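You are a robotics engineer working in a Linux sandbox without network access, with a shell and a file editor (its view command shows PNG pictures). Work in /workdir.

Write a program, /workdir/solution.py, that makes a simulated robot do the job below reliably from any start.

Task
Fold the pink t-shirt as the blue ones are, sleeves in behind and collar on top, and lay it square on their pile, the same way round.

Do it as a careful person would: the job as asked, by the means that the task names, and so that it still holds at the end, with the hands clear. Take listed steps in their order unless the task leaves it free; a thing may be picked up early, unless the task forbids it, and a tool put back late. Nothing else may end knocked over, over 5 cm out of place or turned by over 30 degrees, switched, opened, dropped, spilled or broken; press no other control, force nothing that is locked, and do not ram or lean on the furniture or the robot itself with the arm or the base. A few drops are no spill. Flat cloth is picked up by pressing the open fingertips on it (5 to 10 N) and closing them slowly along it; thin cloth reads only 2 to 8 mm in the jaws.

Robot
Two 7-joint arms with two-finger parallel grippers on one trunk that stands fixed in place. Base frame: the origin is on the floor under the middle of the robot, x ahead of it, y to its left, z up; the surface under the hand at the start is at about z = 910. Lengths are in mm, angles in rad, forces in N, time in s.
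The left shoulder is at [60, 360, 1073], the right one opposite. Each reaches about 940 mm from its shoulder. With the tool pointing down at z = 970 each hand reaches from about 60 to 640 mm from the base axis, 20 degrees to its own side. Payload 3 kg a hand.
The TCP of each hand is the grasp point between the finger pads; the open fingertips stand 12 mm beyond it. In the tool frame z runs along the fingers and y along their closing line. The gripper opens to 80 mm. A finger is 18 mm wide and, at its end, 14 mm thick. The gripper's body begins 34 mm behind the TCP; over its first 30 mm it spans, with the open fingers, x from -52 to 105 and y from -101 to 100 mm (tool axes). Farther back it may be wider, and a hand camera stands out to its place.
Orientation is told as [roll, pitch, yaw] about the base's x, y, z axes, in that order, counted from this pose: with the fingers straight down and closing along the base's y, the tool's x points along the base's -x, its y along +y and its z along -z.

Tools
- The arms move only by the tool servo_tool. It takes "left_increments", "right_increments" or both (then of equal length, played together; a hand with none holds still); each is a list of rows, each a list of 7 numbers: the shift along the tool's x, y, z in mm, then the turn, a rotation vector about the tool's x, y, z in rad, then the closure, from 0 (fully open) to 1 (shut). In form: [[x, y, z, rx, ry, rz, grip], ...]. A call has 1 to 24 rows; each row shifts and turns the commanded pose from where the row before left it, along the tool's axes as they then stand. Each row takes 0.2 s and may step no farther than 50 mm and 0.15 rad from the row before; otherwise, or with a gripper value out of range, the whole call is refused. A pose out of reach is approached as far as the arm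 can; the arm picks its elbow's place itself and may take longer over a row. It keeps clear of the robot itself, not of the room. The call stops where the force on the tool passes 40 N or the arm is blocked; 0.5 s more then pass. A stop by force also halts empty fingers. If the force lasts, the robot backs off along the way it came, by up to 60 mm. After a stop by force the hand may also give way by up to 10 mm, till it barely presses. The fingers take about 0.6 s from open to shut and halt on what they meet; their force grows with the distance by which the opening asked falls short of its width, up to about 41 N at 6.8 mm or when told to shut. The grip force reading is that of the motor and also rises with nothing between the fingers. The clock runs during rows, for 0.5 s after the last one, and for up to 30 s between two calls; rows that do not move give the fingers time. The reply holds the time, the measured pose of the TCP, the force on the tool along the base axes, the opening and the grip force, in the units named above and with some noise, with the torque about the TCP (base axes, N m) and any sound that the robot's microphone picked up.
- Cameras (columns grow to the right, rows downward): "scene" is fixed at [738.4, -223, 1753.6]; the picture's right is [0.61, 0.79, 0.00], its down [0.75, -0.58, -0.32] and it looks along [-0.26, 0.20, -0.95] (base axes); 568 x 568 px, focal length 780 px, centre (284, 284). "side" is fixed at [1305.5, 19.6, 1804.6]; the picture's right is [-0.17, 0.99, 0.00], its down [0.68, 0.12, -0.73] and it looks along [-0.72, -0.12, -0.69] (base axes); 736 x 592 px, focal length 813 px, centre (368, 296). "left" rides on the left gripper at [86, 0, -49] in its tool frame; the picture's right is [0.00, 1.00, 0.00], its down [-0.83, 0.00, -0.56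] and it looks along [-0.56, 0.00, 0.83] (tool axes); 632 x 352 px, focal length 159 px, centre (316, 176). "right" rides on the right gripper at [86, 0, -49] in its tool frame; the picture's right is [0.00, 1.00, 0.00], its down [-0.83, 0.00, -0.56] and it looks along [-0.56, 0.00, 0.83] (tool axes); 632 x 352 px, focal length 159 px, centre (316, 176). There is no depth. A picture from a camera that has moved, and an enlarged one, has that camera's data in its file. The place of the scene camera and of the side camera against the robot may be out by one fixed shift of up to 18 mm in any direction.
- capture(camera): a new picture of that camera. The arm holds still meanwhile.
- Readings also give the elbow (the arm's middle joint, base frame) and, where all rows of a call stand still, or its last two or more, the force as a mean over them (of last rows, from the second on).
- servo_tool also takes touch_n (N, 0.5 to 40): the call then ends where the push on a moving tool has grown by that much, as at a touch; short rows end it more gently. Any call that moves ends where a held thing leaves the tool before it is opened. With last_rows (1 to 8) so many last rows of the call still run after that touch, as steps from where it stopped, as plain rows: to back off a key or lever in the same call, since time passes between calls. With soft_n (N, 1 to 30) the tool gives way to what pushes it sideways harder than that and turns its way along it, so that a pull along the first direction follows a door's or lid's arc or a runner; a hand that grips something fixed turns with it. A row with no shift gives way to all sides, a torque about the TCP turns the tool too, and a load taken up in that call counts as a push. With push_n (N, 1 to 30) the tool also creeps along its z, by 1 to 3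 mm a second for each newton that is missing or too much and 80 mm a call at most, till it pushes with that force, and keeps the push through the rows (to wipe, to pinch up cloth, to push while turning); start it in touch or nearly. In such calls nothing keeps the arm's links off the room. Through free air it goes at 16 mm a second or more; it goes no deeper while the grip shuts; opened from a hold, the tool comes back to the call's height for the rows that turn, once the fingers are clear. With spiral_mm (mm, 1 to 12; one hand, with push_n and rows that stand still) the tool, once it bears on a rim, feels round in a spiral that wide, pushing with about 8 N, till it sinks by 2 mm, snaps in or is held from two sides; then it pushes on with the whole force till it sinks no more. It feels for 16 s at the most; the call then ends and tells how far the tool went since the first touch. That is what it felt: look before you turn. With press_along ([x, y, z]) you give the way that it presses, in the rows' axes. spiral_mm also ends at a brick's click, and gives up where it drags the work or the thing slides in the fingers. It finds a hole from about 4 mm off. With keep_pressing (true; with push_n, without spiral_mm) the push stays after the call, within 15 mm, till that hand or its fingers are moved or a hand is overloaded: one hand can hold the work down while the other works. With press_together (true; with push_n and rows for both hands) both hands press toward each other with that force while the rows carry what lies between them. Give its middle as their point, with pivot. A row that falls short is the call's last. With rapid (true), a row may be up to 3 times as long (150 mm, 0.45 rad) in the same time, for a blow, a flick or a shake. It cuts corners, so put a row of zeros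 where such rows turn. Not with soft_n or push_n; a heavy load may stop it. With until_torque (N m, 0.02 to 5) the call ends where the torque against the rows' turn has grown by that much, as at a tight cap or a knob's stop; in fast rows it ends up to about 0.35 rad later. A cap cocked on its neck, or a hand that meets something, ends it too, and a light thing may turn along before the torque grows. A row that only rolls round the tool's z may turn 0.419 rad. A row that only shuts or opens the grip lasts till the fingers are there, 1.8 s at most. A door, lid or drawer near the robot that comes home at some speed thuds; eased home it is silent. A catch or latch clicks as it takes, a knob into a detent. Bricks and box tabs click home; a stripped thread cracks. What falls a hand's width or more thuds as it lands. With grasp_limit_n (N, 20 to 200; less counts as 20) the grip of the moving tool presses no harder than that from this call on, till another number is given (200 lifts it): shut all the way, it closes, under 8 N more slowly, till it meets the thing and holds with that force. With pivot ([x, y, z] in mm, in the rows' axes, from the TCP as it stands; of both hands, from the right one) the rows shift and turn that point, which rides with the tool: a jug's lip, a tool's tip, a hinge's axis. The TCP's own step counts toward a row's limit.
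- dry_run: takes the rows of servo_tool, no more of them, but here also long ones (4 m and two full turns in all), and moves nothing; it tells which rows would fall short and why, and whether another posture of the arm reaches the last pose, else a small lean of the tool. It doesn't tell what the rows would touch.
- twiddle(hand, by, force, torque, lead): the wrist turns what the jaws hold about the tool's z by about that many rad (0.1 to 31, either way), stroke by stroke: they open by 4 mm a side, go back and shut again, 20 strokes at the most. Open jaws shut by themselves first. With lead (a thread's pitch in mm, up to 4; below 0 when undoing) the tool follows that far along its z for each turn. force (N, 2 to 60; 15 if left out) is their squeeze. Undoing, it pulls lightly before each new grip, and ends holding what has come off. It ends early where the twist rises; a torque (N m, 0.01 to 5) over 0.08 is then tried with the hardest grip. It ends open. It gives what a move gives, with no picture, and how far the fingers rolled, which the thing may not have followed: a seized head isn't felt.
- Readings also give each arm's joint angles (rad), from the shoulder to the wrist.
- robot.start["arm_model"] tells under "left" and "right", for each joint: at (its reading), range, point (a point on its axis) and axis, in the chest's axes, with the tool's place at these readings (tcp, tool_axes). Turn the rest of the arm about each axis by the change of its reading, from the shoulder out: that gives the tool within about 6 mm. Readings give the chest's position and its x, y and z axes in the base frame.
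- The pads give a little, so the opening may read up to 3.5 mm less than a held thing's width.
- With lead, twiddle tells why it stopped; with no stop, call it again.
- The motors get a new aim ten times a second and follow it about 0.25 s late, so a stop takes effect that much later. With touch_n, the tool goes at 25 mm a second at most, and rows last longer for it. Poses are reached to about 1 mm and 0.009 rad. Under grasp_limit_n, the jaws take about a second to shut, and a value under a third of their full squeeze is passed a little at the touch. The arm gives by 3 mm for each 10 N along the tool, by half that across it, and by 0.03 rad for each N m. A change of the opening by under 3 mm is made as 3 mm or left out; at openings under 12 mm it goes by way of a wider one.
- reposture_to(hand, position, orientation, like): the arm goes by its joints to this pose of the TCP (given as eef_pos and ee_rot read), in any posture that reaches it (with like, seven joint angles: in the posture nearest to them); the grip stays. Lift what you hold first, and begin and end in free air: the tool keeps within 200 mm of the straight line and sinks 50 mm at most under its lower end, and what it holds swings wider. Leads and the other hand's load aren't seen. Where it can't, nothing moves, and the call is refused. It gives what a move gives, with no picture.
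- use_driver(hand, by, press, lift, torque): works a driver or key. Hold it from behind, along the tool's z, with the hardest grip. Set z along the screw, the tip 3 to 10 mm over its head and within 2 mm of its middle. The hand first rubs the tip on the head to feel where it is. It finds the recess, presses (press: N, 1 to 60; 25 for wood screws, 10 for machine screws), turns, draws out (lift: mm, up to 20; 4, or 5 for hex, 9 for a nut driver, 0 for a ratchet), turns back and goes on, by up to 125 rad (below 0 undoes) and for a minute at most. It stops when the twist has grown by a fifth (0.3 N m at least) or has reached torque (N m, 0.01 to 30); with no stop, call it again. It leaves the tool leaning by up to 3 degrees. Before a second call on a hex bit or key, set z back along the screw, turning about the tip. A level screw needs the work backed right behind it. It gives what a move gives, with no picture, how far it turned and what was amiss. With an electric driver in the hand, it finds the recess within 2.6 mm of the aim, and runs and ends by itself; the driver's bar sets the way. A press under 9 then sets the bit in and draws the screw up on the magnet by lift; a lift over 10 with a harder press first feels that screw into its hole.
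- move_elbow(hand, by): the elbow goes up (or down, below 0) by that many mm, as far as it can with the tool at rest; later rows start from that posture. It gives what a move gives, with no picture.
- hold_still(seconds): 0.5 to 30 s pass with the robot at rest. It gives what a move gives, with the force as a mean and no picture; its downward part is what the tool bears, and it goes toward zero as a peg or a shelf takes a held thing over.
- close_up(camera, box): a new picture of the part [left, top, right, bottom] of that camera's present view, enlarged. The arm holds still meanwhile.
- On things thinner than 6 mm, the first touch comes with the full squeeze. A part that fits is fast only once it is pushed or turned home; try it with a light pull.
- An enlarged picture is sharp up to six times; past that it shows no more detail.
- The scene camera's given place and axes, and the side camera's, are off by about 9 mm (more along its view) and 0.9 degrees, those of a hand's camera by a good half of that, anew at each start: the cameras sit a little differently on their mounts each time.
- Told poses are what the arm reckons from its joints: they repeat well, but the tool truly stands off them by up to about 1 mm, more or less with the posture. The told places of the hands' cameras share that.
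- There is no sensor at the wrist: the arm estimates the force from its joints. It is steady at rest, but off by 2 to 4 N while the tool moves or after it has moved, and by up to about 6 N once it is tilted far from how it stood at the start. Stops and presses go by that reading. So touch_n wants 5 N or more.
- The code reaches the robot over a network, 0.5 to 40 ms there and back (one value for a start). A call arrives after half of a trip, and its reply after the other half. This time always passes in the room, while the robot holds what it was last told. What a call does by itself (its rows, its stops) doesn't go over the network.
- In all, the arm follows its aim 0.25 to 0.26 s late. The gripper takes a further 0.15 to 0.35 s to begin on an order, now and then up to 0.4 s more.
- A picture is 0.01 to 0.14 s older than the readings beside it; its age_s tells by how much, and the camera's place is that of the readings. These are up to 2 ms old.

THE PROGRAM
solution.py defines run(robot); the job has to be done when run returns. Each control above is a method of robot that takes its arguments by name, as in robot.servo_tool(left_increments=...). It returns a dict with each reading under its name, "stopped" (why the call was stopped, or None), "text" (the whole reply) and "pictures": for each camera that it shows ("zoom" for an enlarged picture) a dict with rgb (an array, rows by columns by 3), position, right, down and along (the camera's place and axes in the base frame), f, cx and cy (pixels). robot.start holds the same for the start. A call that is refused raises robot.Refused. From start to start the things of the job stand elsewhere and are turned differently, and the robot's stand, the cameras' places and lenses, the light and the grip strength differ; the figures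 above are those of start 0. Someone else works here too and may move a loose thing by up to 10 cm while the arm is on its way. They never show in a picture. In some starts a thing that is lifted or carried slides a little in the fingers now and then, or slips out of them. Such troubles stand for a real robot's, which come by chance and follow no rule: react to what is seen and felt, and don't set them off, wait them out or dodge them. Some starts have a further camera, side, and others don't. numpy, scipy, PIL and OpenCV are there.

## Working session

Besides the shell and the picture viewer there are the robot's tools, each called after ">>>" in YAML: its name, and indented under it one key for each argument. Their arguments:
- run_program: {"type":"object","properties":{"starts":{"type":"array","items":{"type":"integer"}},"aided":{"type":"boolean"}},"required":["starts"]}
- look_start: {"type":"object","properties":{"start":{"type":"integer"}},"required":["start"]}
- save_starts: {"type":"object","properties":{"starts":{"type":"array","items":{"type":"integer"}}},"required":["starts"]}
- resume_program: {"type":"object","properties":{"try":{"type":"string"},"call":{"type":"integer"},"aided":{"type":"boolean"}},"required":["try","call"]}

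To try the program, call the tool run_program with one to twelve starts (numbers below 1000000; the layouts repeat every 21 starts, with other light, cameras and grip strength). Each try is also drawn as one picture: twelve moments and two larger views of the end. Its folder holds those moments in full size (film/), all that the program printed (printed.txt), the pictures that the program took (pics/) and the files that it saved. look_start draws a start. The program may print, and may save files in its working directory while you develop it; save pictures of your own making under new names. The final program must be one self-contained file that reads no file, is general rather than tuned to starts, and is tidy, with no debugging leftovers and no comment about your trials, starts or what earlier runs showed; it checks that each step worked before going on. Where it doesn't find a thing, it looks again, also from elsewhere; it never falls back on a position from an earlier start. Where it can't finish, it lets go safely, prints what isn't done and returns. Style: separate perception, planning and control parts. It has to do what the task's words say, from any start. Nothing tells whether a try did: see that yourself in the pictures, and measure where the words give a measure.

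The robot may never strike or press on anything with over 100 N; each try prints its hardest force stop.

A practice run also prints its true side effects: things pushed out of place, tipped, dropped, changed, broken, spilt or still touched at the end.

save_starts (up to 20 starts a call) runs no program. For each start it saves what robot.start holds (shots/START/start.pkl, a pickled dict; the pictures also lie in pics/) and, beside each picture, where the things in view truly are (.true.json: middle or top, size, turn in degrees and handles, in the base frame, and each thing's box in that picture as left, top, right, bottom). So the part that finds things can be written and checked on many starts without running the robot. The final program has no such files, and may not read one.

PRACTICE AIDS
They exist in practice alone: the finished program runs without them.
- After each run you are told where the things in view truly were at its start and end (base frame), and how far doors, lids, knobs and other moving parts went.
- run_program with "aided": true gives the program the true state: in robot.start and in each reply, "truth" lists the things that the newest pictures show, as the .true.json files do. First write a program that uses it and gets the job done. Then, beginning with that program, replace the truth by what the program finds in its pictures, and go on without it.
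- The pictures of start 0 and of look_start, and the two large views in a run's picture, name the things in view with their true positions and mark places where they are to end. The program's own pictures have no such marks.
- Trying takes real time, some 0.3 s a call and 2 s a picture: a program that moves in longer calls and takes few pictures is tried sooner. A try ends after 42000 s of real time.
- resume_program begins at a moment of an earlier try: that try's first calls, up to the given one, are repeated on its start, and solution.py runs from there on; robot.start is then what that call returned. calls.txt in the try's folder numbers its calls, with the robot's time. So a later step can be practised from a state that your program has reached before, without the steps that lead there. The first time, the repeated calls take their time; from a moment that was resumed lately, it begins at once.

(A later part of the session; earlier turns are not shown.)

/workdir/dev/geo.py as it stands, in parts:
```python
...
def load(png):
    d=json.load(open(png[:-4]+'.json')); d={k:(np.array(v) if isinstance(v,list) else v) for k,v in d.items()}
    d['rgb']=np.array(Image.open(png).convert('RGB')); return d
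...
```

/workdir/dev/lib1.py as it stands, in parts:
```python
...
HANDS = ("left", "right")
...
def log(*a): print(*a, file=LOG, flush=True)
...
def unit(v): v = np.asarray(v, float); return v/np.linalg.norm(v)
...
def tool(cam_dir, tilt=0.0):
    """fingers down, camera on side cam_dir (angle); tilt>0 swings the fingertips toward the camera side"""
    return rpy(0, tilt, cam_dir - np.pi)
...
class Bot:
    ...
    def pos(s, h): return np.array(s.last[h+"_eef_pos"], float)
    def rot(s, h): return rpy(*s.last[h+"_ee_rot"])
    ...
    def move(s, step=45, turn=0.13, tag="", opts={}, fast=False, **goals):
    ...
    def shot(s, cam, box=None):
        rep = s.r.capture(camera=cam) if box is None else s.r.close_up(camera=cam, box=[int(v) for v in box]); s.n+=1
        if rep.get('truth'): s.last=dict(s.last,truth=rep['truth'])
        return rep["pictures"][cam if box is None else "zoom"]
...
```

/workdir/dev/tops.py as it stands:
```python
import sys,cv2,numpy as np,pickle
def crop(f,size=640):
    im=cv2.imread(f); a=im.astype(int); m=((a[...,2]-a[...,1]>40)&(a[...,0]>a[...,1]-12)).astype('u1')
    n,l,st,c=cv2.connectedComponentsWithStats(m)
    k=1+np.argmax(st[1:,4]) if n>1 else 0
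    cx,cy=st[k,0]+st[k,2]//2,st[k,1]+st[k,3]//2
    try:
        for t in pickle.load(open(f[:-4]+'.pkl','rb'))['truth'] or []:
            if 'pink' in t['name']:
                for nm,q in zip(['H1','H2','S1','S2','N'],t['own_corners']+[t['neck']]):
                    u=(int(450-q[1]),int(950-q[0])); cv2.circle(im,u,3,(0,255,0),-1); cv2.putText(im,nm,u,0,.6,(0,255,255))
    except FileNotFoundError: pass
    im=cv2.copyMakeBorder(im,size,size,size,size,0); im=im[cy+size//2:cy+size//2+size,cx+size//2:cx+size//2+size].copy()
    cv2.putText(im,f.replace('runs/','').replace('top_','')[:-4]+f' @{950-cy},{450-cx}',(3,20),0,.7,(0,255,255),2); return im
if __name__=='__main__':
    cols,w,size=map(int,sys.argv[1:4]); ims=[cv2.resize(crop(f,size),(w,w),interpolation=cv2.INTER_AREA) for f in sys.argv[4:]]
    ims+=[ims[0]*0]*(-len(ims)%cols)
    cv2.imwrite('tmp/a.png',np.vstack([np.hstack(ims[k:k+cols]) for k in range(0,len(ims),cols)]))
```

View /workdir/start0/pics/000_scene.png

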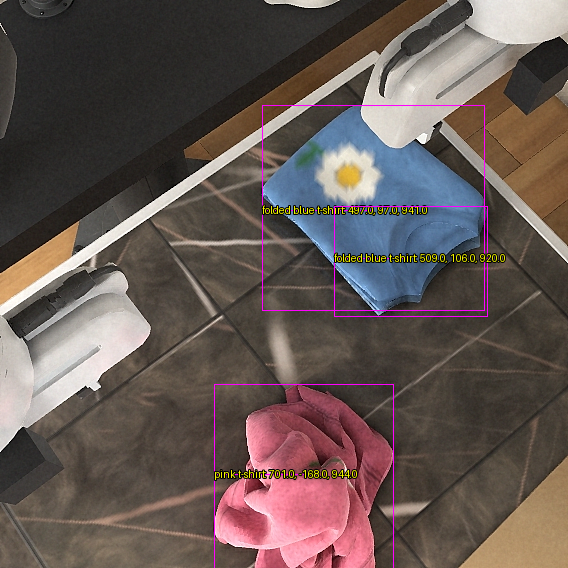

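```bash
cd /workdir; python3 dev/tops.py 4 420 680 runs/011_start{11,1,4,0}/top_2.png runs/011_start{11,1,4,0}/top_3.png  runs/011_start{9,10,16,17}/top_2.png runs/011_start{9,10,16,17}/top_3.png; cat start0/pics/000_scene.json | head -30; python3 -c "
import pickle;s=pickle.load(open('shots/0/start.pkl','rb'));print(s.keys())"; cat shots/0/pics/*scene.true.json
```

```text
{"position": [738.4, -223.0, 1753.6], "right": [0.6119, 0.791, 0.0], "down": [0.7484, -0.579, -0.3235], "along": [-0.2559, 0.1979, -0.9462], "f": 780.3, "cx": 284.0, "cy": 284.0, "age_s": 0.113}dict_keys(['stopped', 'text', 't', 'left_eef_pos', 'left_ee_rot', 'left_wrist_force', 'left_torque', 'left_width', 'left_grip_force', 'left_joint angles', 'left_elbow', 'right_eef_pos', 'right_ee_rot', 'right_wrist_force', 'right_torque', 'right_width', 'right_grip_force', 'right_joint angles', 'right_elbow', 'chest position', 'chest axes', 'pictures', 'arm_model'])
{"time_s": 0.0, "things": [{"name": "pink t-shirt", "centre": [701.0, -168.0, 944.0], "corners": [[601.0, -114.0, 912.0], [676.0, -267.0, 913.0], [808.0, -205.0, 912.0], [720.0, -69.0, 922.0]], "top_z": 1033.0, "own_corners": [[637.0, -171.0, 912.0], [693.0, -163.0, 911.0], [741.0, -261.0, 911.0], [653.0, -99.0, 911.0]], "lies_open": 0.2, "neck": [791.0, -180.0, 911.0], "box": [214, 384, 393, 568]}, {"name": "folded blue t-shirt", "centre": [497.0, 97.0, 941.0], "size": [189.0, 229.0, 21.0], "yaw": -83.0, "tilt": 0, "foot_top_z": [931.0, 952.0], "box": [262, 105, 484, 310]}, {"name": "folded blue t-shirt", "centre": [509.0, 106.0, 920.0], "size": [189.0, 229.0, 21.0], "yaw": -86.0, "tilt": 0, "foot_top_z": [908.0, 932.0], "box": [334, 206, 487, 316]}]}
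```

View /workdir/tmp/a.png

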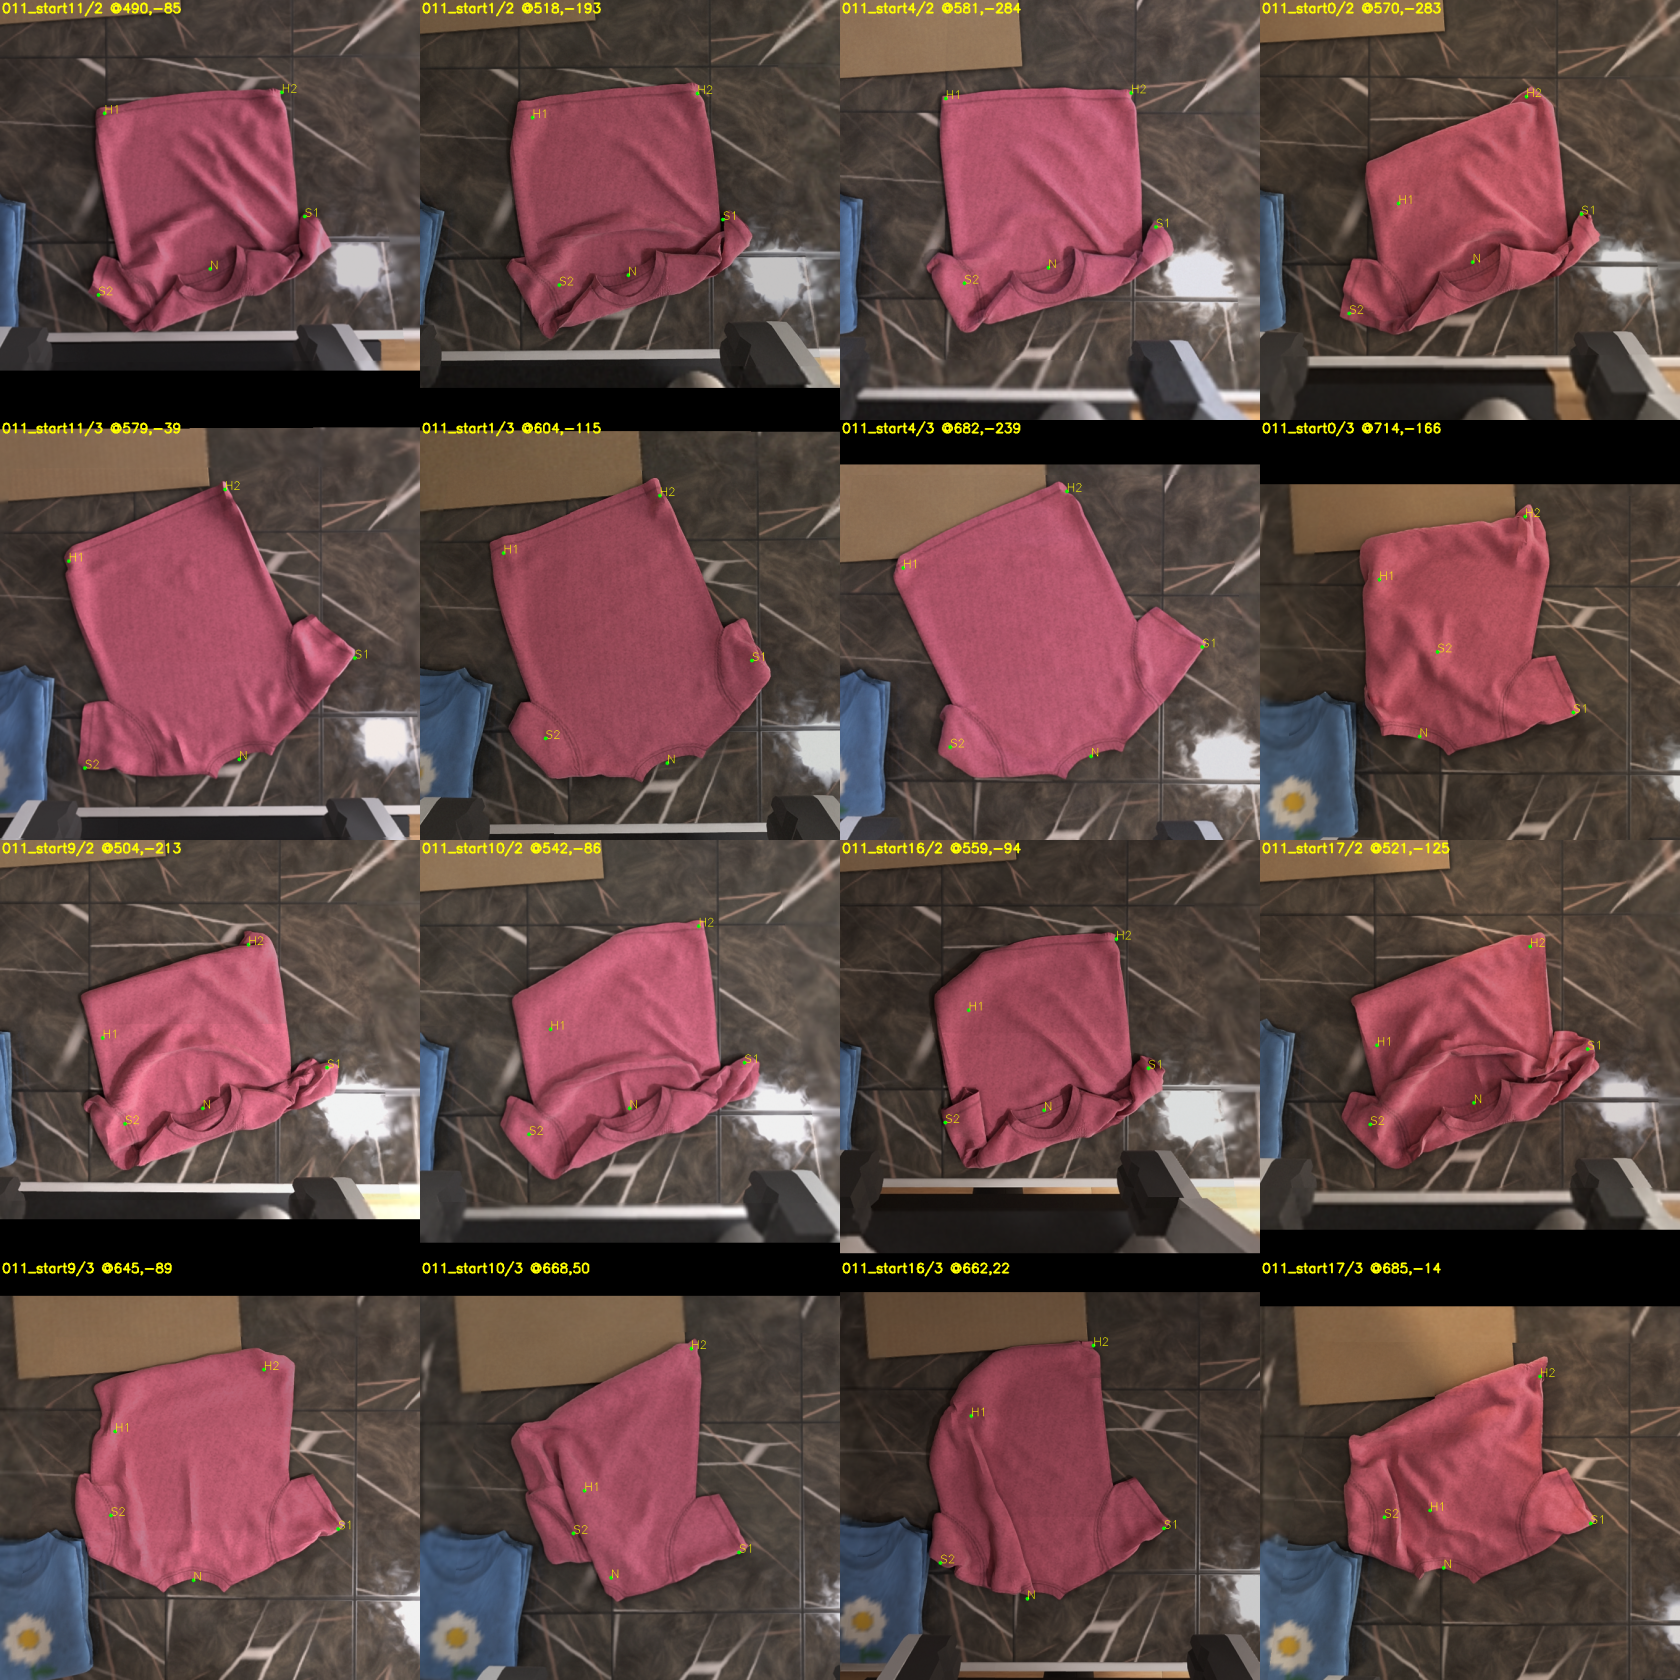

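```bash
cd /workdir; python3 dev/tops.py 4 400 680 runs/007_start{1,5,9,10,11,14,16,17}/top_2.png runs/010_start{0,1,4,5}/top_2.png; grep -h -m1 "{" runs/007_start{1,5,9,10,11,14,16,17}/log.txt | cut -c1-150
cat > tmp/m.py <<'E'
import cv2,numpy as np,pickle,sys,os
os.chdir('/workdir/tmp'); exec(open('../dev/lib1.py').read())
out=[]
for s in (11,4):
    f=f'../runs/011_start{s}/top_3.png'; im=cv2.imread(f); t=[t for t in pickle.load(open(f[:-4]+'.pkl','rb'))['truth'] if 'pink' in t['name']][0]
    H1,H2=np.array(t['own_corners'])[:2,:2]; N=np.array(t['neck'][:2]); v=unit((H1+H2)/2-N); u=np.array([-v[1],v[0]])
    U,V=np.meshgrid(np.arange(270,-270,-.7),np.arange(440,-60,-.7)); P=N+U[...,None]*u+V[...,None]*v
    w=cv2.remap(im,(450-P[...,1]).astype('f4'),(950-P[...,0]).astype('f4'),1)
    for k in range(-250,251,50): x=int((270-k)/.7); cv2.line(w,(x,0),(x,2000),(0,120,0),1); cv2.putText(w,str(k),(x,12),0,.4,(0,255,255))
    for k in range(-50,440,50): y=int((440-k)/.7); cv2.line(w,(0,y),(2000,y),(0,120,0),1); cv2.putText(w,str(k),(0,y),0,.4,(0,255,255))
    out.append(w); print([np.round([(np.array(p[:2])-N)@u,(np.array(p[:2])-N)@v]) for p in t['own_corners']])
cv2.imwrite('b.png',np.hstack(out))
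E
python3 tmp/m.py
python3 - <<'E'
import json
for s in range(20):
    t=json.load(open(f'/workdir/shots/{s}/pics/000_scene.true.json'))['things']+json.load(open(f'/workdir/shots/{s}/pics/000_left.true.json'))['things']
    b=[x for x in t if 'blue' in x['name']][0]; p=[x for x in t if 'pink' in x['name']][0]
    print(s,b['centre'][:2],b['yaw'],b['size'],p['centre'][:2],end=' | ')
E
```

```text
{'s': 165, 'lay': 0, 'fold': 1}
{'s': 150, 'lay': 0, 'fold': 3}
{'s': 165, 'lay': 1, 'fold': 0}
{'s': 150, 'lay': 0, 'fold': 0}
{'s': 150, 'lay': 1, 'fold': 1}
{'s': 150, 'lay': 1, 'fold': 3}
{'s': 130, 'lay': 0, 'fold': 2}
{'s': 130, 'lay': 1, 'fold': 2}
[array([139., 400.]), array([-139.,  415.]), array([-234.,   84.]), array([238.,  79.])]
[array([146., 405.]), array([-146.,  405.]), array([-238.,   84.]), array([200., 110.])]
0 [497.0, 97.0] -83.0 [189.0, 229.0, 21.0] [701.0, -168.0] | 1 [429.0, 201.0] -96.0 [189.0, 229.0, 21.0] [603.0, -62.0] | 2 [424.0, 166.0] -88.0 [189.0, 229.0, 21.0] [658.0, -101.0] | 3 [461.0, 197.0] -88.0 [189.0, 229.0, 21.0] [691.0, -59.0] | 4 [501.0, 103.0] -87.0 [189.0, 229.0, 21.0] [570.0, -149.0] | 5 [435.0, 192.0] -87.0 [189.0, 229.0, 21.0] [677.0, -55.0] | 6 [480.0, 158.0] -88.0 [189.0, 229.0, 21.0] [613.0, -85.0] | 7 [471.0, 148.0] -85.0 [189.0, 229.0, 21.0] [701.0, -110.0] | 8 [542.0, 153.0] -92.0 [189.0, 229.0, 21.0] [681.0, -118.0] | 9 [426.0, 185.0] -82.0 [189.0, 229.0, 21.0] [566.0, -47.0] | 10 [457.0, 302.0] -93.0 [189.0, 229.0, 21.0] [571.0, 45.0] | 11 [407.0, 303.0] -89.0 [189.0, 229.0, 21.0] [667.0, 33.0] | 12 [468.0, 181.0] -89.0 [189.0, 229.0, 21.0] [700.0, -55.0] | 13 [516.0, 101.0] -83.0 [189.0, 229.0, 21.0] [621.0, -148.0] | 14 [418.0, 215.0] -89.0 [189.0, 229.0, 21.0] [678.0, -72.0] | 15 [454.0, 205.0] -85.0 [189.0, 229.0, 21.0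] [668.0, -75.0] | 16 [464.0, 305.0] -91.0 [189.0, 229.0, 21.0] [662.0, 26.0] | 17 [458.0, 255.0] -92.0 [189.0, 229.0, 21.0] [610.0, -28.0] | 18 [536.0, 206.0] -87.0 [189.0, 229.0, 21.0] [717.0, -72.0] | 19 [458.0, 195.0] -88.0 [189.0, 229.0, 21.0] [626.0, -71.0] | 
```

View /workdir/tmp/a.png

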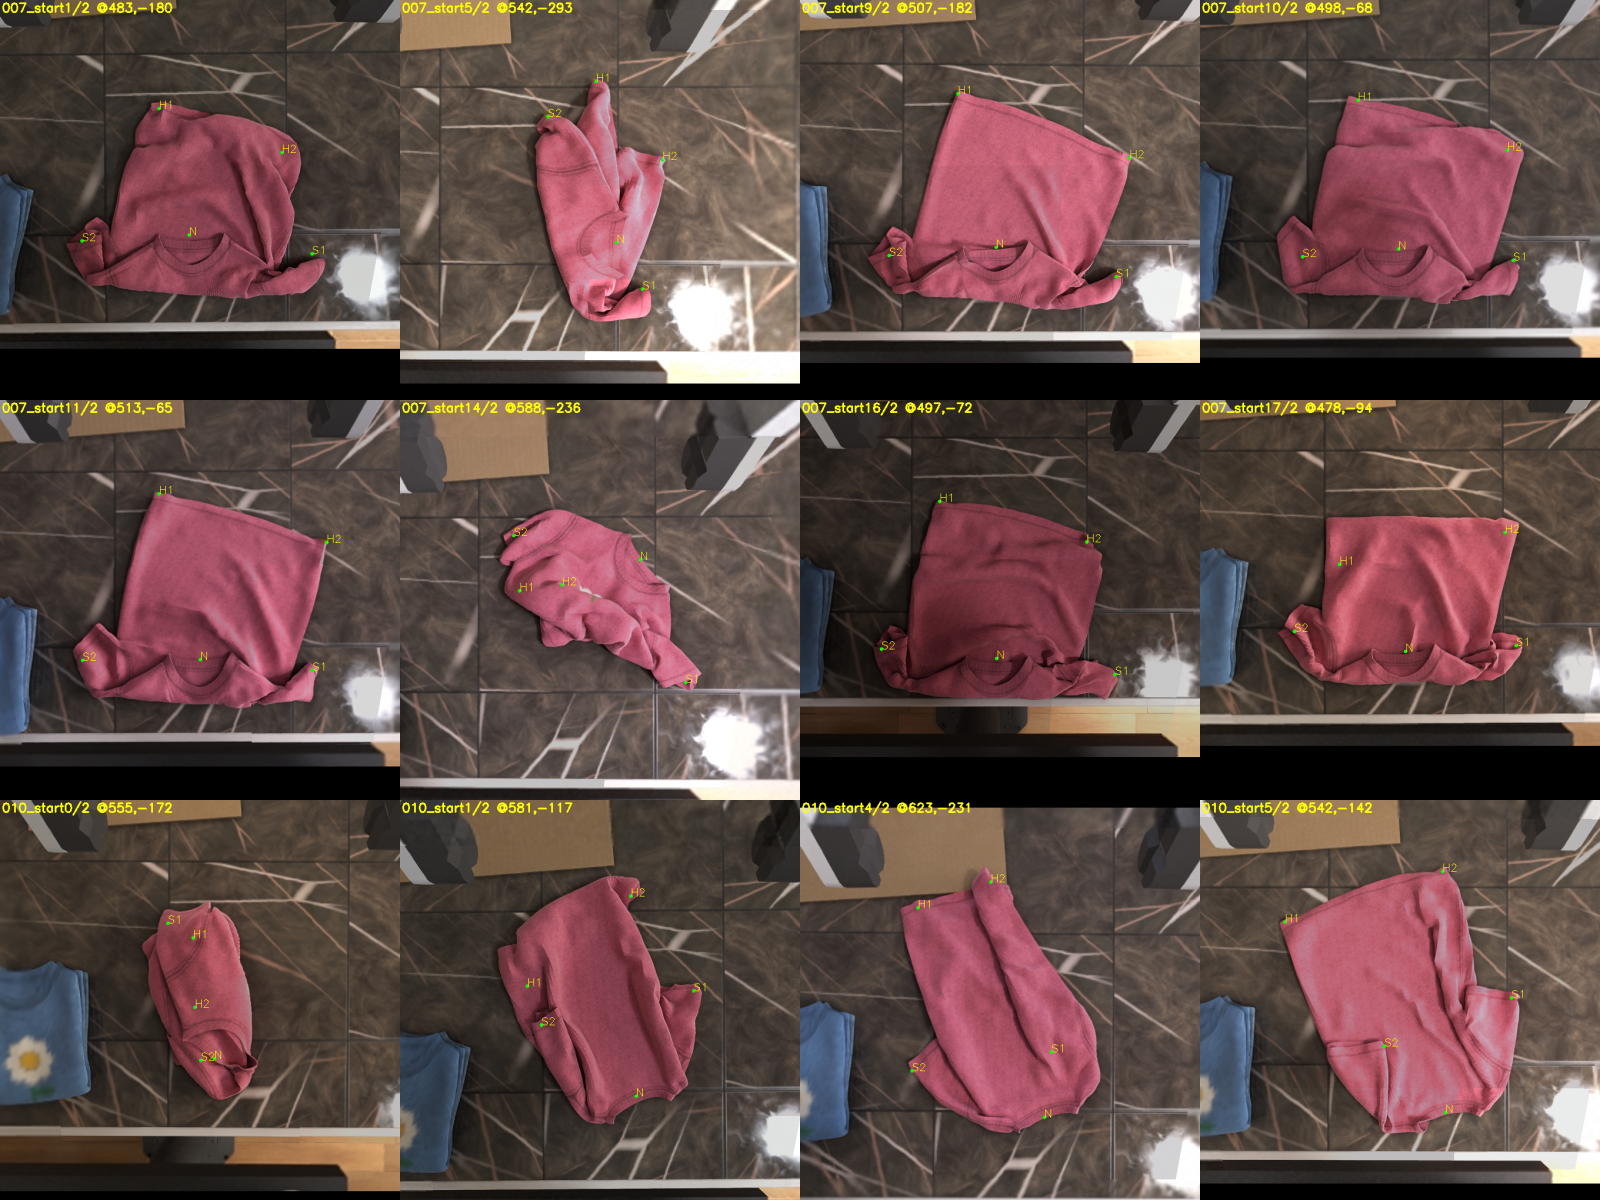

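View /workdir/tmp/b.png

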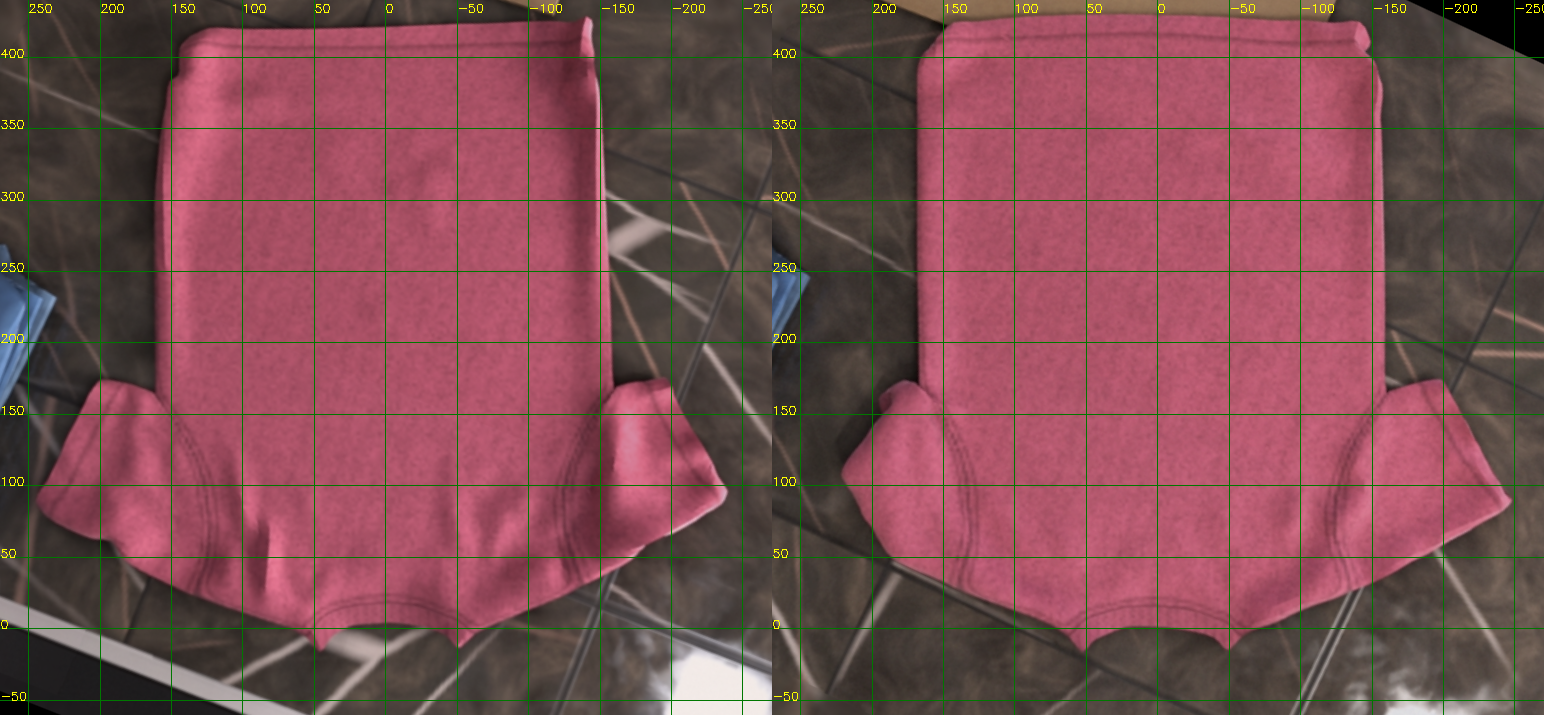

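```bash
cd /workdir
cat > dev/e9.py <<'E'
def run(robot):
    b=Bot(robot); V=[]
    def grab():
        for h in HANDS: V.append((h,b.pos(h),b.rot(h),b.shot(h)))
    for h in HANDS: V.append((h,b.pos(h),b.rot(h),robot.start['pictures'][h]))
    b.move(fast=True,left=([520,170,1180],tool(np.pi/2,0.2)),right=([520,-380,1180],tool(-np.pi/2,0.2))); grab()
    b.move(fast=True,left=([470,150,1150],tool(0.3,0.1)),right=([470,-330,1150],tool(-0.3,0.1))); grab()
    b.move(fast=True,left=([480,170,1300],tool(0,0.4)),right=([480,-250,1300],tool(0,0.4))); grab()
    T={}
    for h in HANDS:
        T[h]=[b.shot(h,(u,v,u+158,v+88)) for u in (160,314) for v in (30,114,198)]
    pickle.dump((V,T,robot.start['truth']+b.last['truth']),open('views.pkl','wb'))
E
cat dev/lib1.py dev/lib2.py dev/e9.py > solution.py; grep -h truth runs/011_start11/log.txt | tail -1;  grep -h truth runs/011_start4/log.txt | tail -1; grep -n "fold" -A14 dev/e5.py | head -60
```

```text
    truth H [[691, 190, 913], [807, -63, 916]] S [[534, -273, 915], [356, 164, 917]] N [370, -86, 912] 0.96 936.0
    truth H [[783, -1, 912], [907, -266, 915]] S [[655, -485, 919], [493, -77, 911]] N [478, -305, 912] 0.95 937.0
39:VAR={571:dict(s=150,lay=0,fold=0),667:dict(s=150,lay=1,fold=1),662:dict(s=130,lay=0,fold=2),610:dict(s=130,lay=1,fold=2),
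40:     603:dict(s=165,lay=0,fold=1),566:dict(s=165,lay=1,fold=0),677:dict(s=150,lay=0,fold=3),678:dict(s=150,lay=1,fold=3)}
41-def run(robot):
42-    b = Bot(robot); V=VAR[int(pink(robot.start)['centre'][0])]; log(V)
43-    C=flatten(b,robot,V)
44-    pk,H,N,u,v=frame(b); hc=max(H,key=lambda p:p@u); mid=H.mean(0); a=np.arctan2(v[1],v[0])
45-    near=C[(C-N)@v<200]; tip=near[np.argmax(near@u)]
46-    def mirror(p,w): return p-2*((p-mid)@u-w)*u
47:    def fold(pts,w):
48-        pinch(b,pts,pre=0.4)
49:        b.move(tag='fold',**{h:[(q,) for q in arc(p,mirror(p,w),0.7*((p-mid)@u-w))] for h,(p,R) in pts.items()})
50-        b.shot('scene'); release(b,list(pts),0.7)
51-    hem=hc-u*10-v*18; sl=tip-u*15; side=hc-u*10-v*170
52:    if V['fold']==0:
53:        fold({'left':(hem,lean('left',p3(hem,925),a))},85); survey(b,'3',N+v*200)
54:        fold({'left':(sl,tool(a+np.pi))},85); survey(b,'4',N+v*200)
55:    if V['fold']==1:
56:        fold({'left':(sl,tool(a+np.pi))},85); survey(b,'3',N+v*200)
57:        fold({'left':(hem,lean('left',p3(hem,925),a))},85); survey(b,'4',N+v*200)
58:    if V['fold']==2:
59:        fold({'left':(sl,tool(a+np.pi)),'right':(hem,lean('right',p3(hem,925),a))},85); survey(b,'3',N+v*200)
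60:    if V['fold']==3:
61:        fold({'left':(side,tool(a+np.pi))},80); survey(b,'3',N+v*200)
```

>>> run_program:
  starts: [0,2,3,6,8,10,11,13,15,18]
  aided: true

```text
start 0: the program ran to its end; ended at 6 s after 21 calls; force stops 0; side effects: none; picture: runs/012_start0/film.png
truly, at the start (base frame, mm): pink t-shirt middle [701.0, -168.0, 944.0], its own corners (two of the hem, then the upper outer ends) [[637.0, -171.0, 912.0], [693.0, -163.0, 911.0], [741.0, -261.0, 911.0], [653.0, -99.0, 911.0]], the middle of its top edge [791.0, -180.0, 911.0], 20% lying open; folded blue t-shirt middle [497.0, 97.0, 941.0], turned -83.0 degrees; folded blue t-shirt middle [509.0, 106.0, 920.0], turned -86.0 degrees
truly, at the end (base frame, mm): pink t-shirt middle [701.0, -168.0, 944.0], its own corners (two of the hem, then the upper outer ends) [[637.0, -171.0, 912.0], [693.0, -163.0, 911.0], [741.0, -261.0, 911.0], [653.0, -99.0, 911.0]], the middle of its top edge [791.0, -180.0, 911.0], 20% lying open; folded blue t-shirt middle [497.0, 97.0, 941.0], turned -83.0 degrees; folded blue t-shirt middle [509.0, 106.0, 920.0], turned -86.0 degrees

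start 2: the program ran to its end; ended at 6 s after 21 calls; force stops 0; side effects: none; picture: runs/012_start2/film.png
truly, at the start (base frame, mm): pink t-shirt middle [658.0, -101.0, 944.0], its own corners (two of the hem, then the upper outer ends) [[595.0, -93.0, 912.0], [651.0, -94.0, 911.0], [682.0, -199.0, 911.0], [622.0, -25.0, 911.0]], the middle of its top edge [745.0, -128.0, 911.0], 20% lying open; folded blue t-shirt middle [424.0, 166.0, 941.0], turned -88.0 degrees; folded blue t-shirt middle [434.0, 171.0, 920.0], turned -91.0 degrees
truly, at the end (base frame, mm): pink t-shirt middle [658.0, -101.0, 944.0], its own corners (two of the hem, then the upper outer ends) [[595.0, -93.0, 912.0], [651.0, -94.0, 911.0], [682.0, -199.0, 911.0], [622.0, -25.0, 911.0]], the middle of its top edge [745.0, -128.0, 911.0], 20% lying open; folded blue t-shirt middle [424.0, 166.0, 941.0], turned -88.0 degrees; folded blue t-shirt middle [434.0, 171.0, 920.0], turned -91.0 degrees

start 3: the program ran to its end; ended at 5 s after 21 calls; force stops 0; side effects: none; picture: runs/012_start3/film.png
truly, at the start (base frame, mm): pink t-shirt middle [691.0, -59.0, 944.0], its own corners (two of the hem, then the upper outer ends) [[628.0, -65.0, 912.0], [683.0, -54.0, 911.0], [737.0, -149.0, 911.0], [640.0, 8.0, 911.0]], the middle of its top edge [782.0, -66.0, 911.0], 20% lying open; folded blue t-shirt middle [461.0, 197.0, 941.0], turned -88.0 degrees; folded blue t-shirt middle [471.0, 202.0, 920.0], turned -91.0 degrees
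truly, at the end (base frame, mm): pink t-shirt middle [691.0, -59.0, 944.0], its own corners (two of the hem, then the upper outer ends) [[628.0, -65.0, 912.0], [683.0, -54.0, 911.0], [737.0, -149.0, 911.0], [640.0, 8.0, 911.0]], the middle of its top edge [782.0, -66.0, 911.0], 20% lying open; folded blue t-shirt middle [461.0, 197.0, 941.0], turned -88.0 degrees; folded blue t-shirt middle [471.0, 202.0, 920.0], turned -91.0 degrees

start 6: the program ran to its end; ended at 6 s after 21 calls; force stops 0; side effects: none; picture: runs/012_start6/film.png
truly, at the start (base frame, mm): pink t-shirt middle [613.0, -85.0, 944.0], its own corners (two of the hem, then the upper outer ends) [[551.0, -74.0, 912.0], [607.0, -78.0, 911.0], [633.0, -184.0, 911.0], [582.0, -7.0, 911.0]], the middle of its top edge [699.0, -116.0, 911.0], 20% lying open; folded blue t-shirt middle [480.0, 158.0, 941.0], turned -88.0 degrees; folded blue t-shirt middle [490.0, 162.0, 920.0], turned -91.0 degrees
truly, at the end (base frame, mm): pink t-shirt middle [613.0, -85.0, 944.0], its own corners (two of the hem, then the upper outer ends) [[551.0, -74.0, 912.0], [607.0, -78.0, 911.0], [633.0, -184.0, 911.0], [582.0, -7.0, 911.0]], the middle of its top edge [699.0, -116.0, 911.0], 20% lying open; folded blue t-shirt middle [480.0, 158.0, 941.0], turned -88.0 degrees; folded blue t-shirt middle [490.0, 162.0, 920.0], turned -91.0 degrees

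start 8: the program ran to its end; ended at 6 s after 21 calls; force stops 0; side effects: none; picture: runs/012_start8/film.png
truly, at the start (base frame, mm): pink t-shirt middle [681.0, -118.0, 944.0], its own corners (two of the hem, then the upper outer ends) [[621.0, -141.0, 912.0], [671.0, -116.0, 911.0], [748.0, -194.0, 911.0], [613.0, -68.0, 911.0]], the middle of its top edge [770.0, -101.0, 911.0], 20% lying open; folded blue t-shirt middle [542.0, 153.0, 941.0], turned -92.0 degrees; folded blue t-shirt middle [552.0, 155.0, 920.0], turned -95.0 degrees
truly, at the end (base frame, mm): pink t-shirt middle [681.0, -118.0, 944.0], its own corners (two of the hem, then the upper outer ends) [[621.0, -141.0, 912.0], [671.0, -116.0, 911.0], [748.0, -194.0, 911.0], [613.0, -68.0, 911.0]], the middle of its top edge [770.0, -101.0, 911.0], 20% lying open; folded blue t-shirt middle [542.0, 153.0, 941.0], turned -92.0 degrees; folded blue t-shirt middle [552.0, 155.0, 920.0], turned -95.0 degrees

start 10: the program ran to its end; ended at 6 s after 21 calls; force stops 0; side effects: none; picture: runs/012_start10/film.png
truly, at the start (base frame, mm): pink t-shirt middle [571.0, 45.0, 944.0], its own corners (two of the hem, then the upper outer ends) [[508.0, 38.0, 912.0], [563.0, 50.0, 911.0], [618.0, -44.0, 911.0], [519.0, 111.0, 911.0]], the middle of its top edge [662.0, 40.0, 911.0], 20% lying open; folded blue t-shirt middle [457.0, 302.0, 941.0], turned -93.0 degrees; folded blue t-shirt middle [467.0, 302.0, 920.0], turned -95.0 degrees
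truly, at the end (base frame, mm): pink t-shirt middle [571.0, 45.0, 944.0], its own corners (two of the hem, then the upper outer ends) [[508.0, 38.0, 912.0], [563.0, 50.0, 911.0], [618.0, -44.0, 911.0], [519.0, 111.0, 911.0]], the middle of its top edge [662.0, 40.0, 911.0], 20% lying open; folded blue t-shirt middle [457.0, 302.0, 941.0], turned -93.0 degrees; folded blue t-shirt middle [467.0, 302.0, 920.0], turned -95.0 degrees

start 11: the program ran to its end; ended at 7 s after 21 calls; force stops 0; side effects: none; picture: runs/012_start11/film.png
truly, at the start (base frame, mm): pink t-shirt middle [667.0, 33.0, 944.0], its own corners (two of the hem, then the upper outer ends) [[607.0, 56.0, 912.0], [662.0, 41.0, 911.0], [667.0, -68.0, 911.0], [650.0, 116.0, 911.0]], the middle of its top edge [745.0, -13.0, 911.0], 20% lying open; folded blue t-shirt middle [407.0, 303.0, 941.0], turned -89.0 degrees; folded blue t-shirt middle [417.0, 307.0, 920.0], turned -91.0 degrees
truly, at the end (base frame, mm): pink t-shirt middle [667.0, 33.0, 944.0], its own corners (two of the hem, then the upper outer ends) [[607.0, 56.0, 912.0], [662.0, 41.0, 911.0], [667.0, -68.0, 911.0], [650.0, 116.0, 911.0]], the middle of its top edge [745.0, -13.0, 911.0], 20% lying open; folded blue t-shirt middle [407.0, 303.0, 941.0], turned -89.0 degrees; folded blue t-shirt middle [417.0, 307.0, 920.0], turned -91.0 degrees

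start 13: the program ran to its end; ended at 6 s after 21 calls; force stops 0; side effects: none; picture: runs/012_start13/film.png
truly, at the start (base frame, mm): pink t-shirt middle [621.0, -148.0, 944.0], its own corners (two of the hem, then the upper outer ends) [[559.0, -165.0, 912.0], [612.0, -145.0, 911.0], [681.0, -230.0, 911.0], [559.0, -92.0, 911.0]], the middle of its top edge [711.0, -139.0, 911.0], 20% lying open; folded blue t-shirt middle [516.0, 101.0, 941.0], turned -83.0 degrees; folded blue t-shirt middle [527.0, 111.0, 920.0], turned -85.0 degrees
truly, at the end (base frame, mm): pink t-shirt middle [621.0, -148.0, 944.0], its own corners (two of the hem, then the upper outer ends) [[559.0, -165.0, 912.0], [612.0, -145.0, 911.0], [681.0, -230.0, 911.0], [559.0, -92.0, 911.0]], the middle of its top edge [711.0, -139.0, 911.0], 20% lying open; folded blue t-shirt middle [516.0, 101.0, 941.0], turned -83.0 degrees; folded blue t-shirt middle [527.0, 111.0, 920.0], turned -85.0 degrees

start 15: the program ran to its end; ended at 5 s after 21 calls; force stops 0; side effects: none; picture: runs/012_start15/film.png
truly, at the start (base frame, mm): pink t-shirt middle [668.0, -75.0, 944.0], its own corners (two of the hem, then the upper outer ends) [[605.0, -84.0, 912.0], [660.0, -70.0, 911.0], [718.0, -163.0, 911.0], [614.0, -11.0, 911.0]], the middle of its top edge [759.0, -78.0, 911.0], 20% lying open; folded blue t-shirt middle [454.0, 205.0, 941.0], turned -85.0 degrees; folded blue t-shirt middle [466.0, 212.0, 920.0], turned -88.0 degrees
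truly, at the end (base frame, mm): pink t-shirt middle [668.0, -75.0, 944.0], its own corners (two of the hem, then the upper outer ends) [[605.0, -84.0, 912.0], [660.0, -70.0, 911.0], [718.0, -163.0, 911.0], [614.0, -11.0, 911.0]], the middle of its top edge [759.0, -78.0, 911.0], 20% lying open; folded blue t-shirt middle [454.0, 205.0, 941.0], turned -85.0 degrees; folded blue t-shirt middle [466.0, 212.0, 920.0], turned -88.0 degrees

start 18: the program ran to its end; ended at 6 s after 21 calls; force stops 0; side effects: none; picture: runs/012_start18/film.png
truly, at the start (base frame, mm): pink t-shirt middle [717.0, -72.0, 944.0], its own corners (two of the hem, then the upper outer ends) [[655.0, -60.0, 912.0], [711.0, -65.0, 911.0], [736.0, -171.0, 911.0], [686.0, 6.0, 911.0]], the middle of its top edge [802.0, -103.0, 911.0], 20% lying open; folded blue t-shirt middle [536.0, 206.0, 941.0], turned -87.0 degrees; folded blue t-shirt middle [547.0, 212.0, 920.0], turned -90.0 degrees
truly, at the end (base frame, mm): pink t-shirt middle [717.0, -72.0, 944.0], its own corners (two of the hem, then the upper outer ends) [[655.0, -60.0, 912.0], [711.0, -65.0, 911.0], [736.0, -171.0, 911.0], [686.0, 6.0, 911.0]], the middle of its top edge [802.0, -103.0, 911.0], 20% lying open; folded blue t-shirt middle [536.0, 206.0, 941.0], turned -87.0 degrees; folded blue t-shirt middle [547.0, 212.0, 920.0], turned -90.0 degrees
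```

```bash
cd /workdir; cat > tmp/cal.py <<'E'
import numpy as np, cv2, pickle, sys, time, itertools
from scipy.optimize import least_squares
class View:
    def __init__(s,hand,pic):
        s.hand=hand; s.rgb=pic['rgb']; s.origin=np.array(pic['position'],float); s.axes=np.array([pic['right'],pic['down'],pic['along']],float).T
        s.f=pic['f']; s.c=np.array([pic['cx'],pic['cy']])-0.5
    def pose(s,e): return s.origin+s.axes@e[:3], s.axes@cv2.Rodrigues(np.array(e[3:6],float))[0]
    def project(s,X,e):
        o,A=s.pose(e); d=(X-o)@A; return s.c+s.f*d[...,:2]/np.maximum(d[...,2:],1)
    def cast(s,uv,z,e):
        o,A=s.pose(e); d=np.c_[(uv-s.c)/s.f,np.ones(len(uv))]@A.T; return o[:2]+d[:,:2]*((z-o[2])/d[:,2:])
def grid(x0,x1,y0,y1,res,z):
    X,Y=np.meshgrid(np.arange(x1,x0,-res),np.arange(y1,y0,-res),indexing='ij'); return np.stack([X,Y,np.full(X.shape,z)],-1).astype(float)
def calibrate(views,dbg=None,free_z=True):
    E={'left':np.zeros(6),'right':np.zeros(6)}; z=910.
    for rnd in range(3):
        G=grid(330,1100,-800,400,2,z); ims=[]
        for v in views:
            uv=v.project(G,E[v.hand]).astype('f4'); im=cv2.remap(v.rgb,uv[...,0],uv[...,1],cv2.INTER_CUBIC).astype('f4')+4
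            H,W=v.rgb.shape[:2]; o,_=v.pose(E[v.hand])
            ok=(uv[...,0]>2)&(uv[...,0]<W-3)&(uv[...,1]>2)&(uv[...,1]<H*0.72)&(np.linalg.norm(G[...,:2]-o[:2],axis=-1)<1.3*(o[2]-z))
            sm=cv2.GaussianBlur(im,(0,0),2); ok&=(sm.max(2)/sm.min(2)<1.5)&(sm.max(2)<240)
            g=np.log(im.mean(2)); g=cv2.GaussianBlur(g,(0,0),1)-cv2.GaussianBlur(g,(0,0),5)
            ims.append((g,cv2.erode(ok.astype('u1'),np.ones((25,25)))))
        M=[]; r=12; s=12 if rnd==0 else 4
        for i,j in itertools.combinations(range(len(views)),2):
            ok=ims[i][1]&ims[j][1]; ok[:r+s+1]=ok[-r-s-1:]=0; ok[:,:r+s+1]=ok[:,-r-s-1:]=0
            P=cv2.goodFeaturesToTrack(ims[i][0],40,0.01,14,mask=ok,blockSize=15)
            A,B=[],[]
            for c,w in ([] if P is None else P[:,0].astype(int)):
                n=cv2.matchTemplate(ims[j][0][w-r-s:w+r+s+1,c-r-s:c+r+s+1],ims[i][0][w-r:w+r+1,c-r:c+r+1],cv2.TM_CCOEFF_NORMED)
                a,b=np.unravel_index(n.argmax(),n.shape)
                if n[a,b]<0.7 or min(a,b)==0 or max(a,b)==2*s: continue
                q=n[a-1:a+2,b-1:b+2].astype(float); g=np.array([q[2,1]-q[0,1],q[1,2]-q[1,0]])/2; xy=(q[2,2]+q[0,0]-q[0,2]-q[2,0])/4
                Hs=np.array([[q[2,1]+q[0,1]-2*q[1,1],xy],[xy,q[1,2]+q[1,0]-2*q[1,1]]])
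                if np.linalg.eigvalsh(Hs)[1]>-0.02: continue
                d=np.array([a-s,b-s])-np.linalg.solve(Hs,g); A.append(G[w,c]); B.append(G[w,c]-np.r_[2*d,0])
            if A: M.append((views[i],views[i].project(np.array(A),E[views[i].hand]),views[j],views[j].project(np.array(B),E[views[j].hand])))
        sc=np.array([5,5,5,.008,.008,.008])
        def un(x): return {'left':x[:6]*sc,'right':x[6:12]*sc},910+x[12]*(8 if free_z else 0)
        def res(x):
            e,zz=un(x); return np.concatenate([(a.cast(p,zz,e[a.hand])-b.cast(q,zz,e[b.hand])).ravel() for a,p,b,q in M]+[x])
        sol=least_squares(res,x0 if rnd else np.zeros(13),loss='cauchy',f_scale=3 if rnd==0 else 1); x0=sol.x; E,z=un(x0)
    r=res(x0)[:-13]
    print(len(r)//2,'med %.2f'%np.median(abs(r)),'z %.1f'%z,*[np.round(np.r_[E[h][:3],np.degrees(E[h][3:])],1) for h in E])
    return E,z
if __name__=='__main__':
  for s in (0,2,3,6,8,10,11,13,15,18):
    V,T,tr=pickle.load(open(f'runs/012_start{s}/views.pkl','rb')); t=time.process_time()
    views=[View(h,p) for h,_,_,p in V]
    E,z=calibrate(views); print('   t',round(time.process_time()-t,1))
    pickle.dump((E,z),open(f'runs/012_start{s}/cal.pkl','wb'))
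    if s in(0,8):
        G=grid(200,1100,-800,500,2.5,z); o=[]
        for v in views:
            uv=v.project(G,E[v.hand]).astype('f4'); o.append(cv2.remap(v.rgb,uv[...,0],uv[...,1],1)[...,::-1])
        cv2.imwrite(f'tmp/c{s}.png',cv2.resize(np.vstack([np.hstack(o[0::2]),np.hstack(o[1::2])]),None,fx=.8,fy=.8,interpolation=cv2.INTER_AREA))
E
python3 tmp/cal.py
```

```text
633 med 0.28 z 908.7 [-1.3  1.5 -1.5 -0.4 -0.4  0.1] [-1.8 -0.5  3.7  0.4  0.2 -0.2]
   t 2.6
654 med 0.38 z 909.7 [ 0.5  2.3 -3.7 -0.  -0.4 -0.5] [ 2.5  2.   0.2 -0.1  0.1  0.2]
   t 2.8
623 med 0.43 z 910.8 [-0.3  3.1  9.3  0.3  0.4  0.1] [4.9 3.9 0.1 0.3 0.4 0.2]
   t 2.9
575 med 0.36 z 909.9 [-8.5  4.3 -1.3  0.5 -0.1 -0.3] [ 0.7  1.6 -3.1 -0.3  0.3  0.1]
   t 2.7
688 med 0.54 z 911.4 [ 1.   1.7 -1.   0.1 -0.3  0.2] [-4.1  3.1  7.   0.3 -0.   0.8]
   t 2.9
595 med 0.27 z 908.9 [5.2 2.  1.4 0.3 0.4 0. ] [-4.8  3.2 10.1  0.1  0.   0.2]
   t 2.5
767 med 0.31 z 909.3 [-4.6 -1.  -0.   0.6 -0.2 -0.1] [-1.5 -0.7 -2.5 -0.3  0.2  0.2]
   t 2.6
580 med 0.35 z 909.8 [-6.7 -6.6  8.5  0.2 -0.1  0.1] [ 2.9 -1.9 -3.7  0.1  0.1 -0.1]
   t 2.5
691 med 0.28 z 911.3 [ 3.2 -1.8 -5.8  0.1  0.1  0.2] [-3.8  4.5 -3.1  0.3 -0.1 -0.6]
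   t 3.2
710 med 0.32 z 910.0 [ 0.5 -4.7  2.  -0.1 -0.2  0.8] [ 1.8 -5.7  0.8  0.1 -0.5  0.1]
   t 2.8
```

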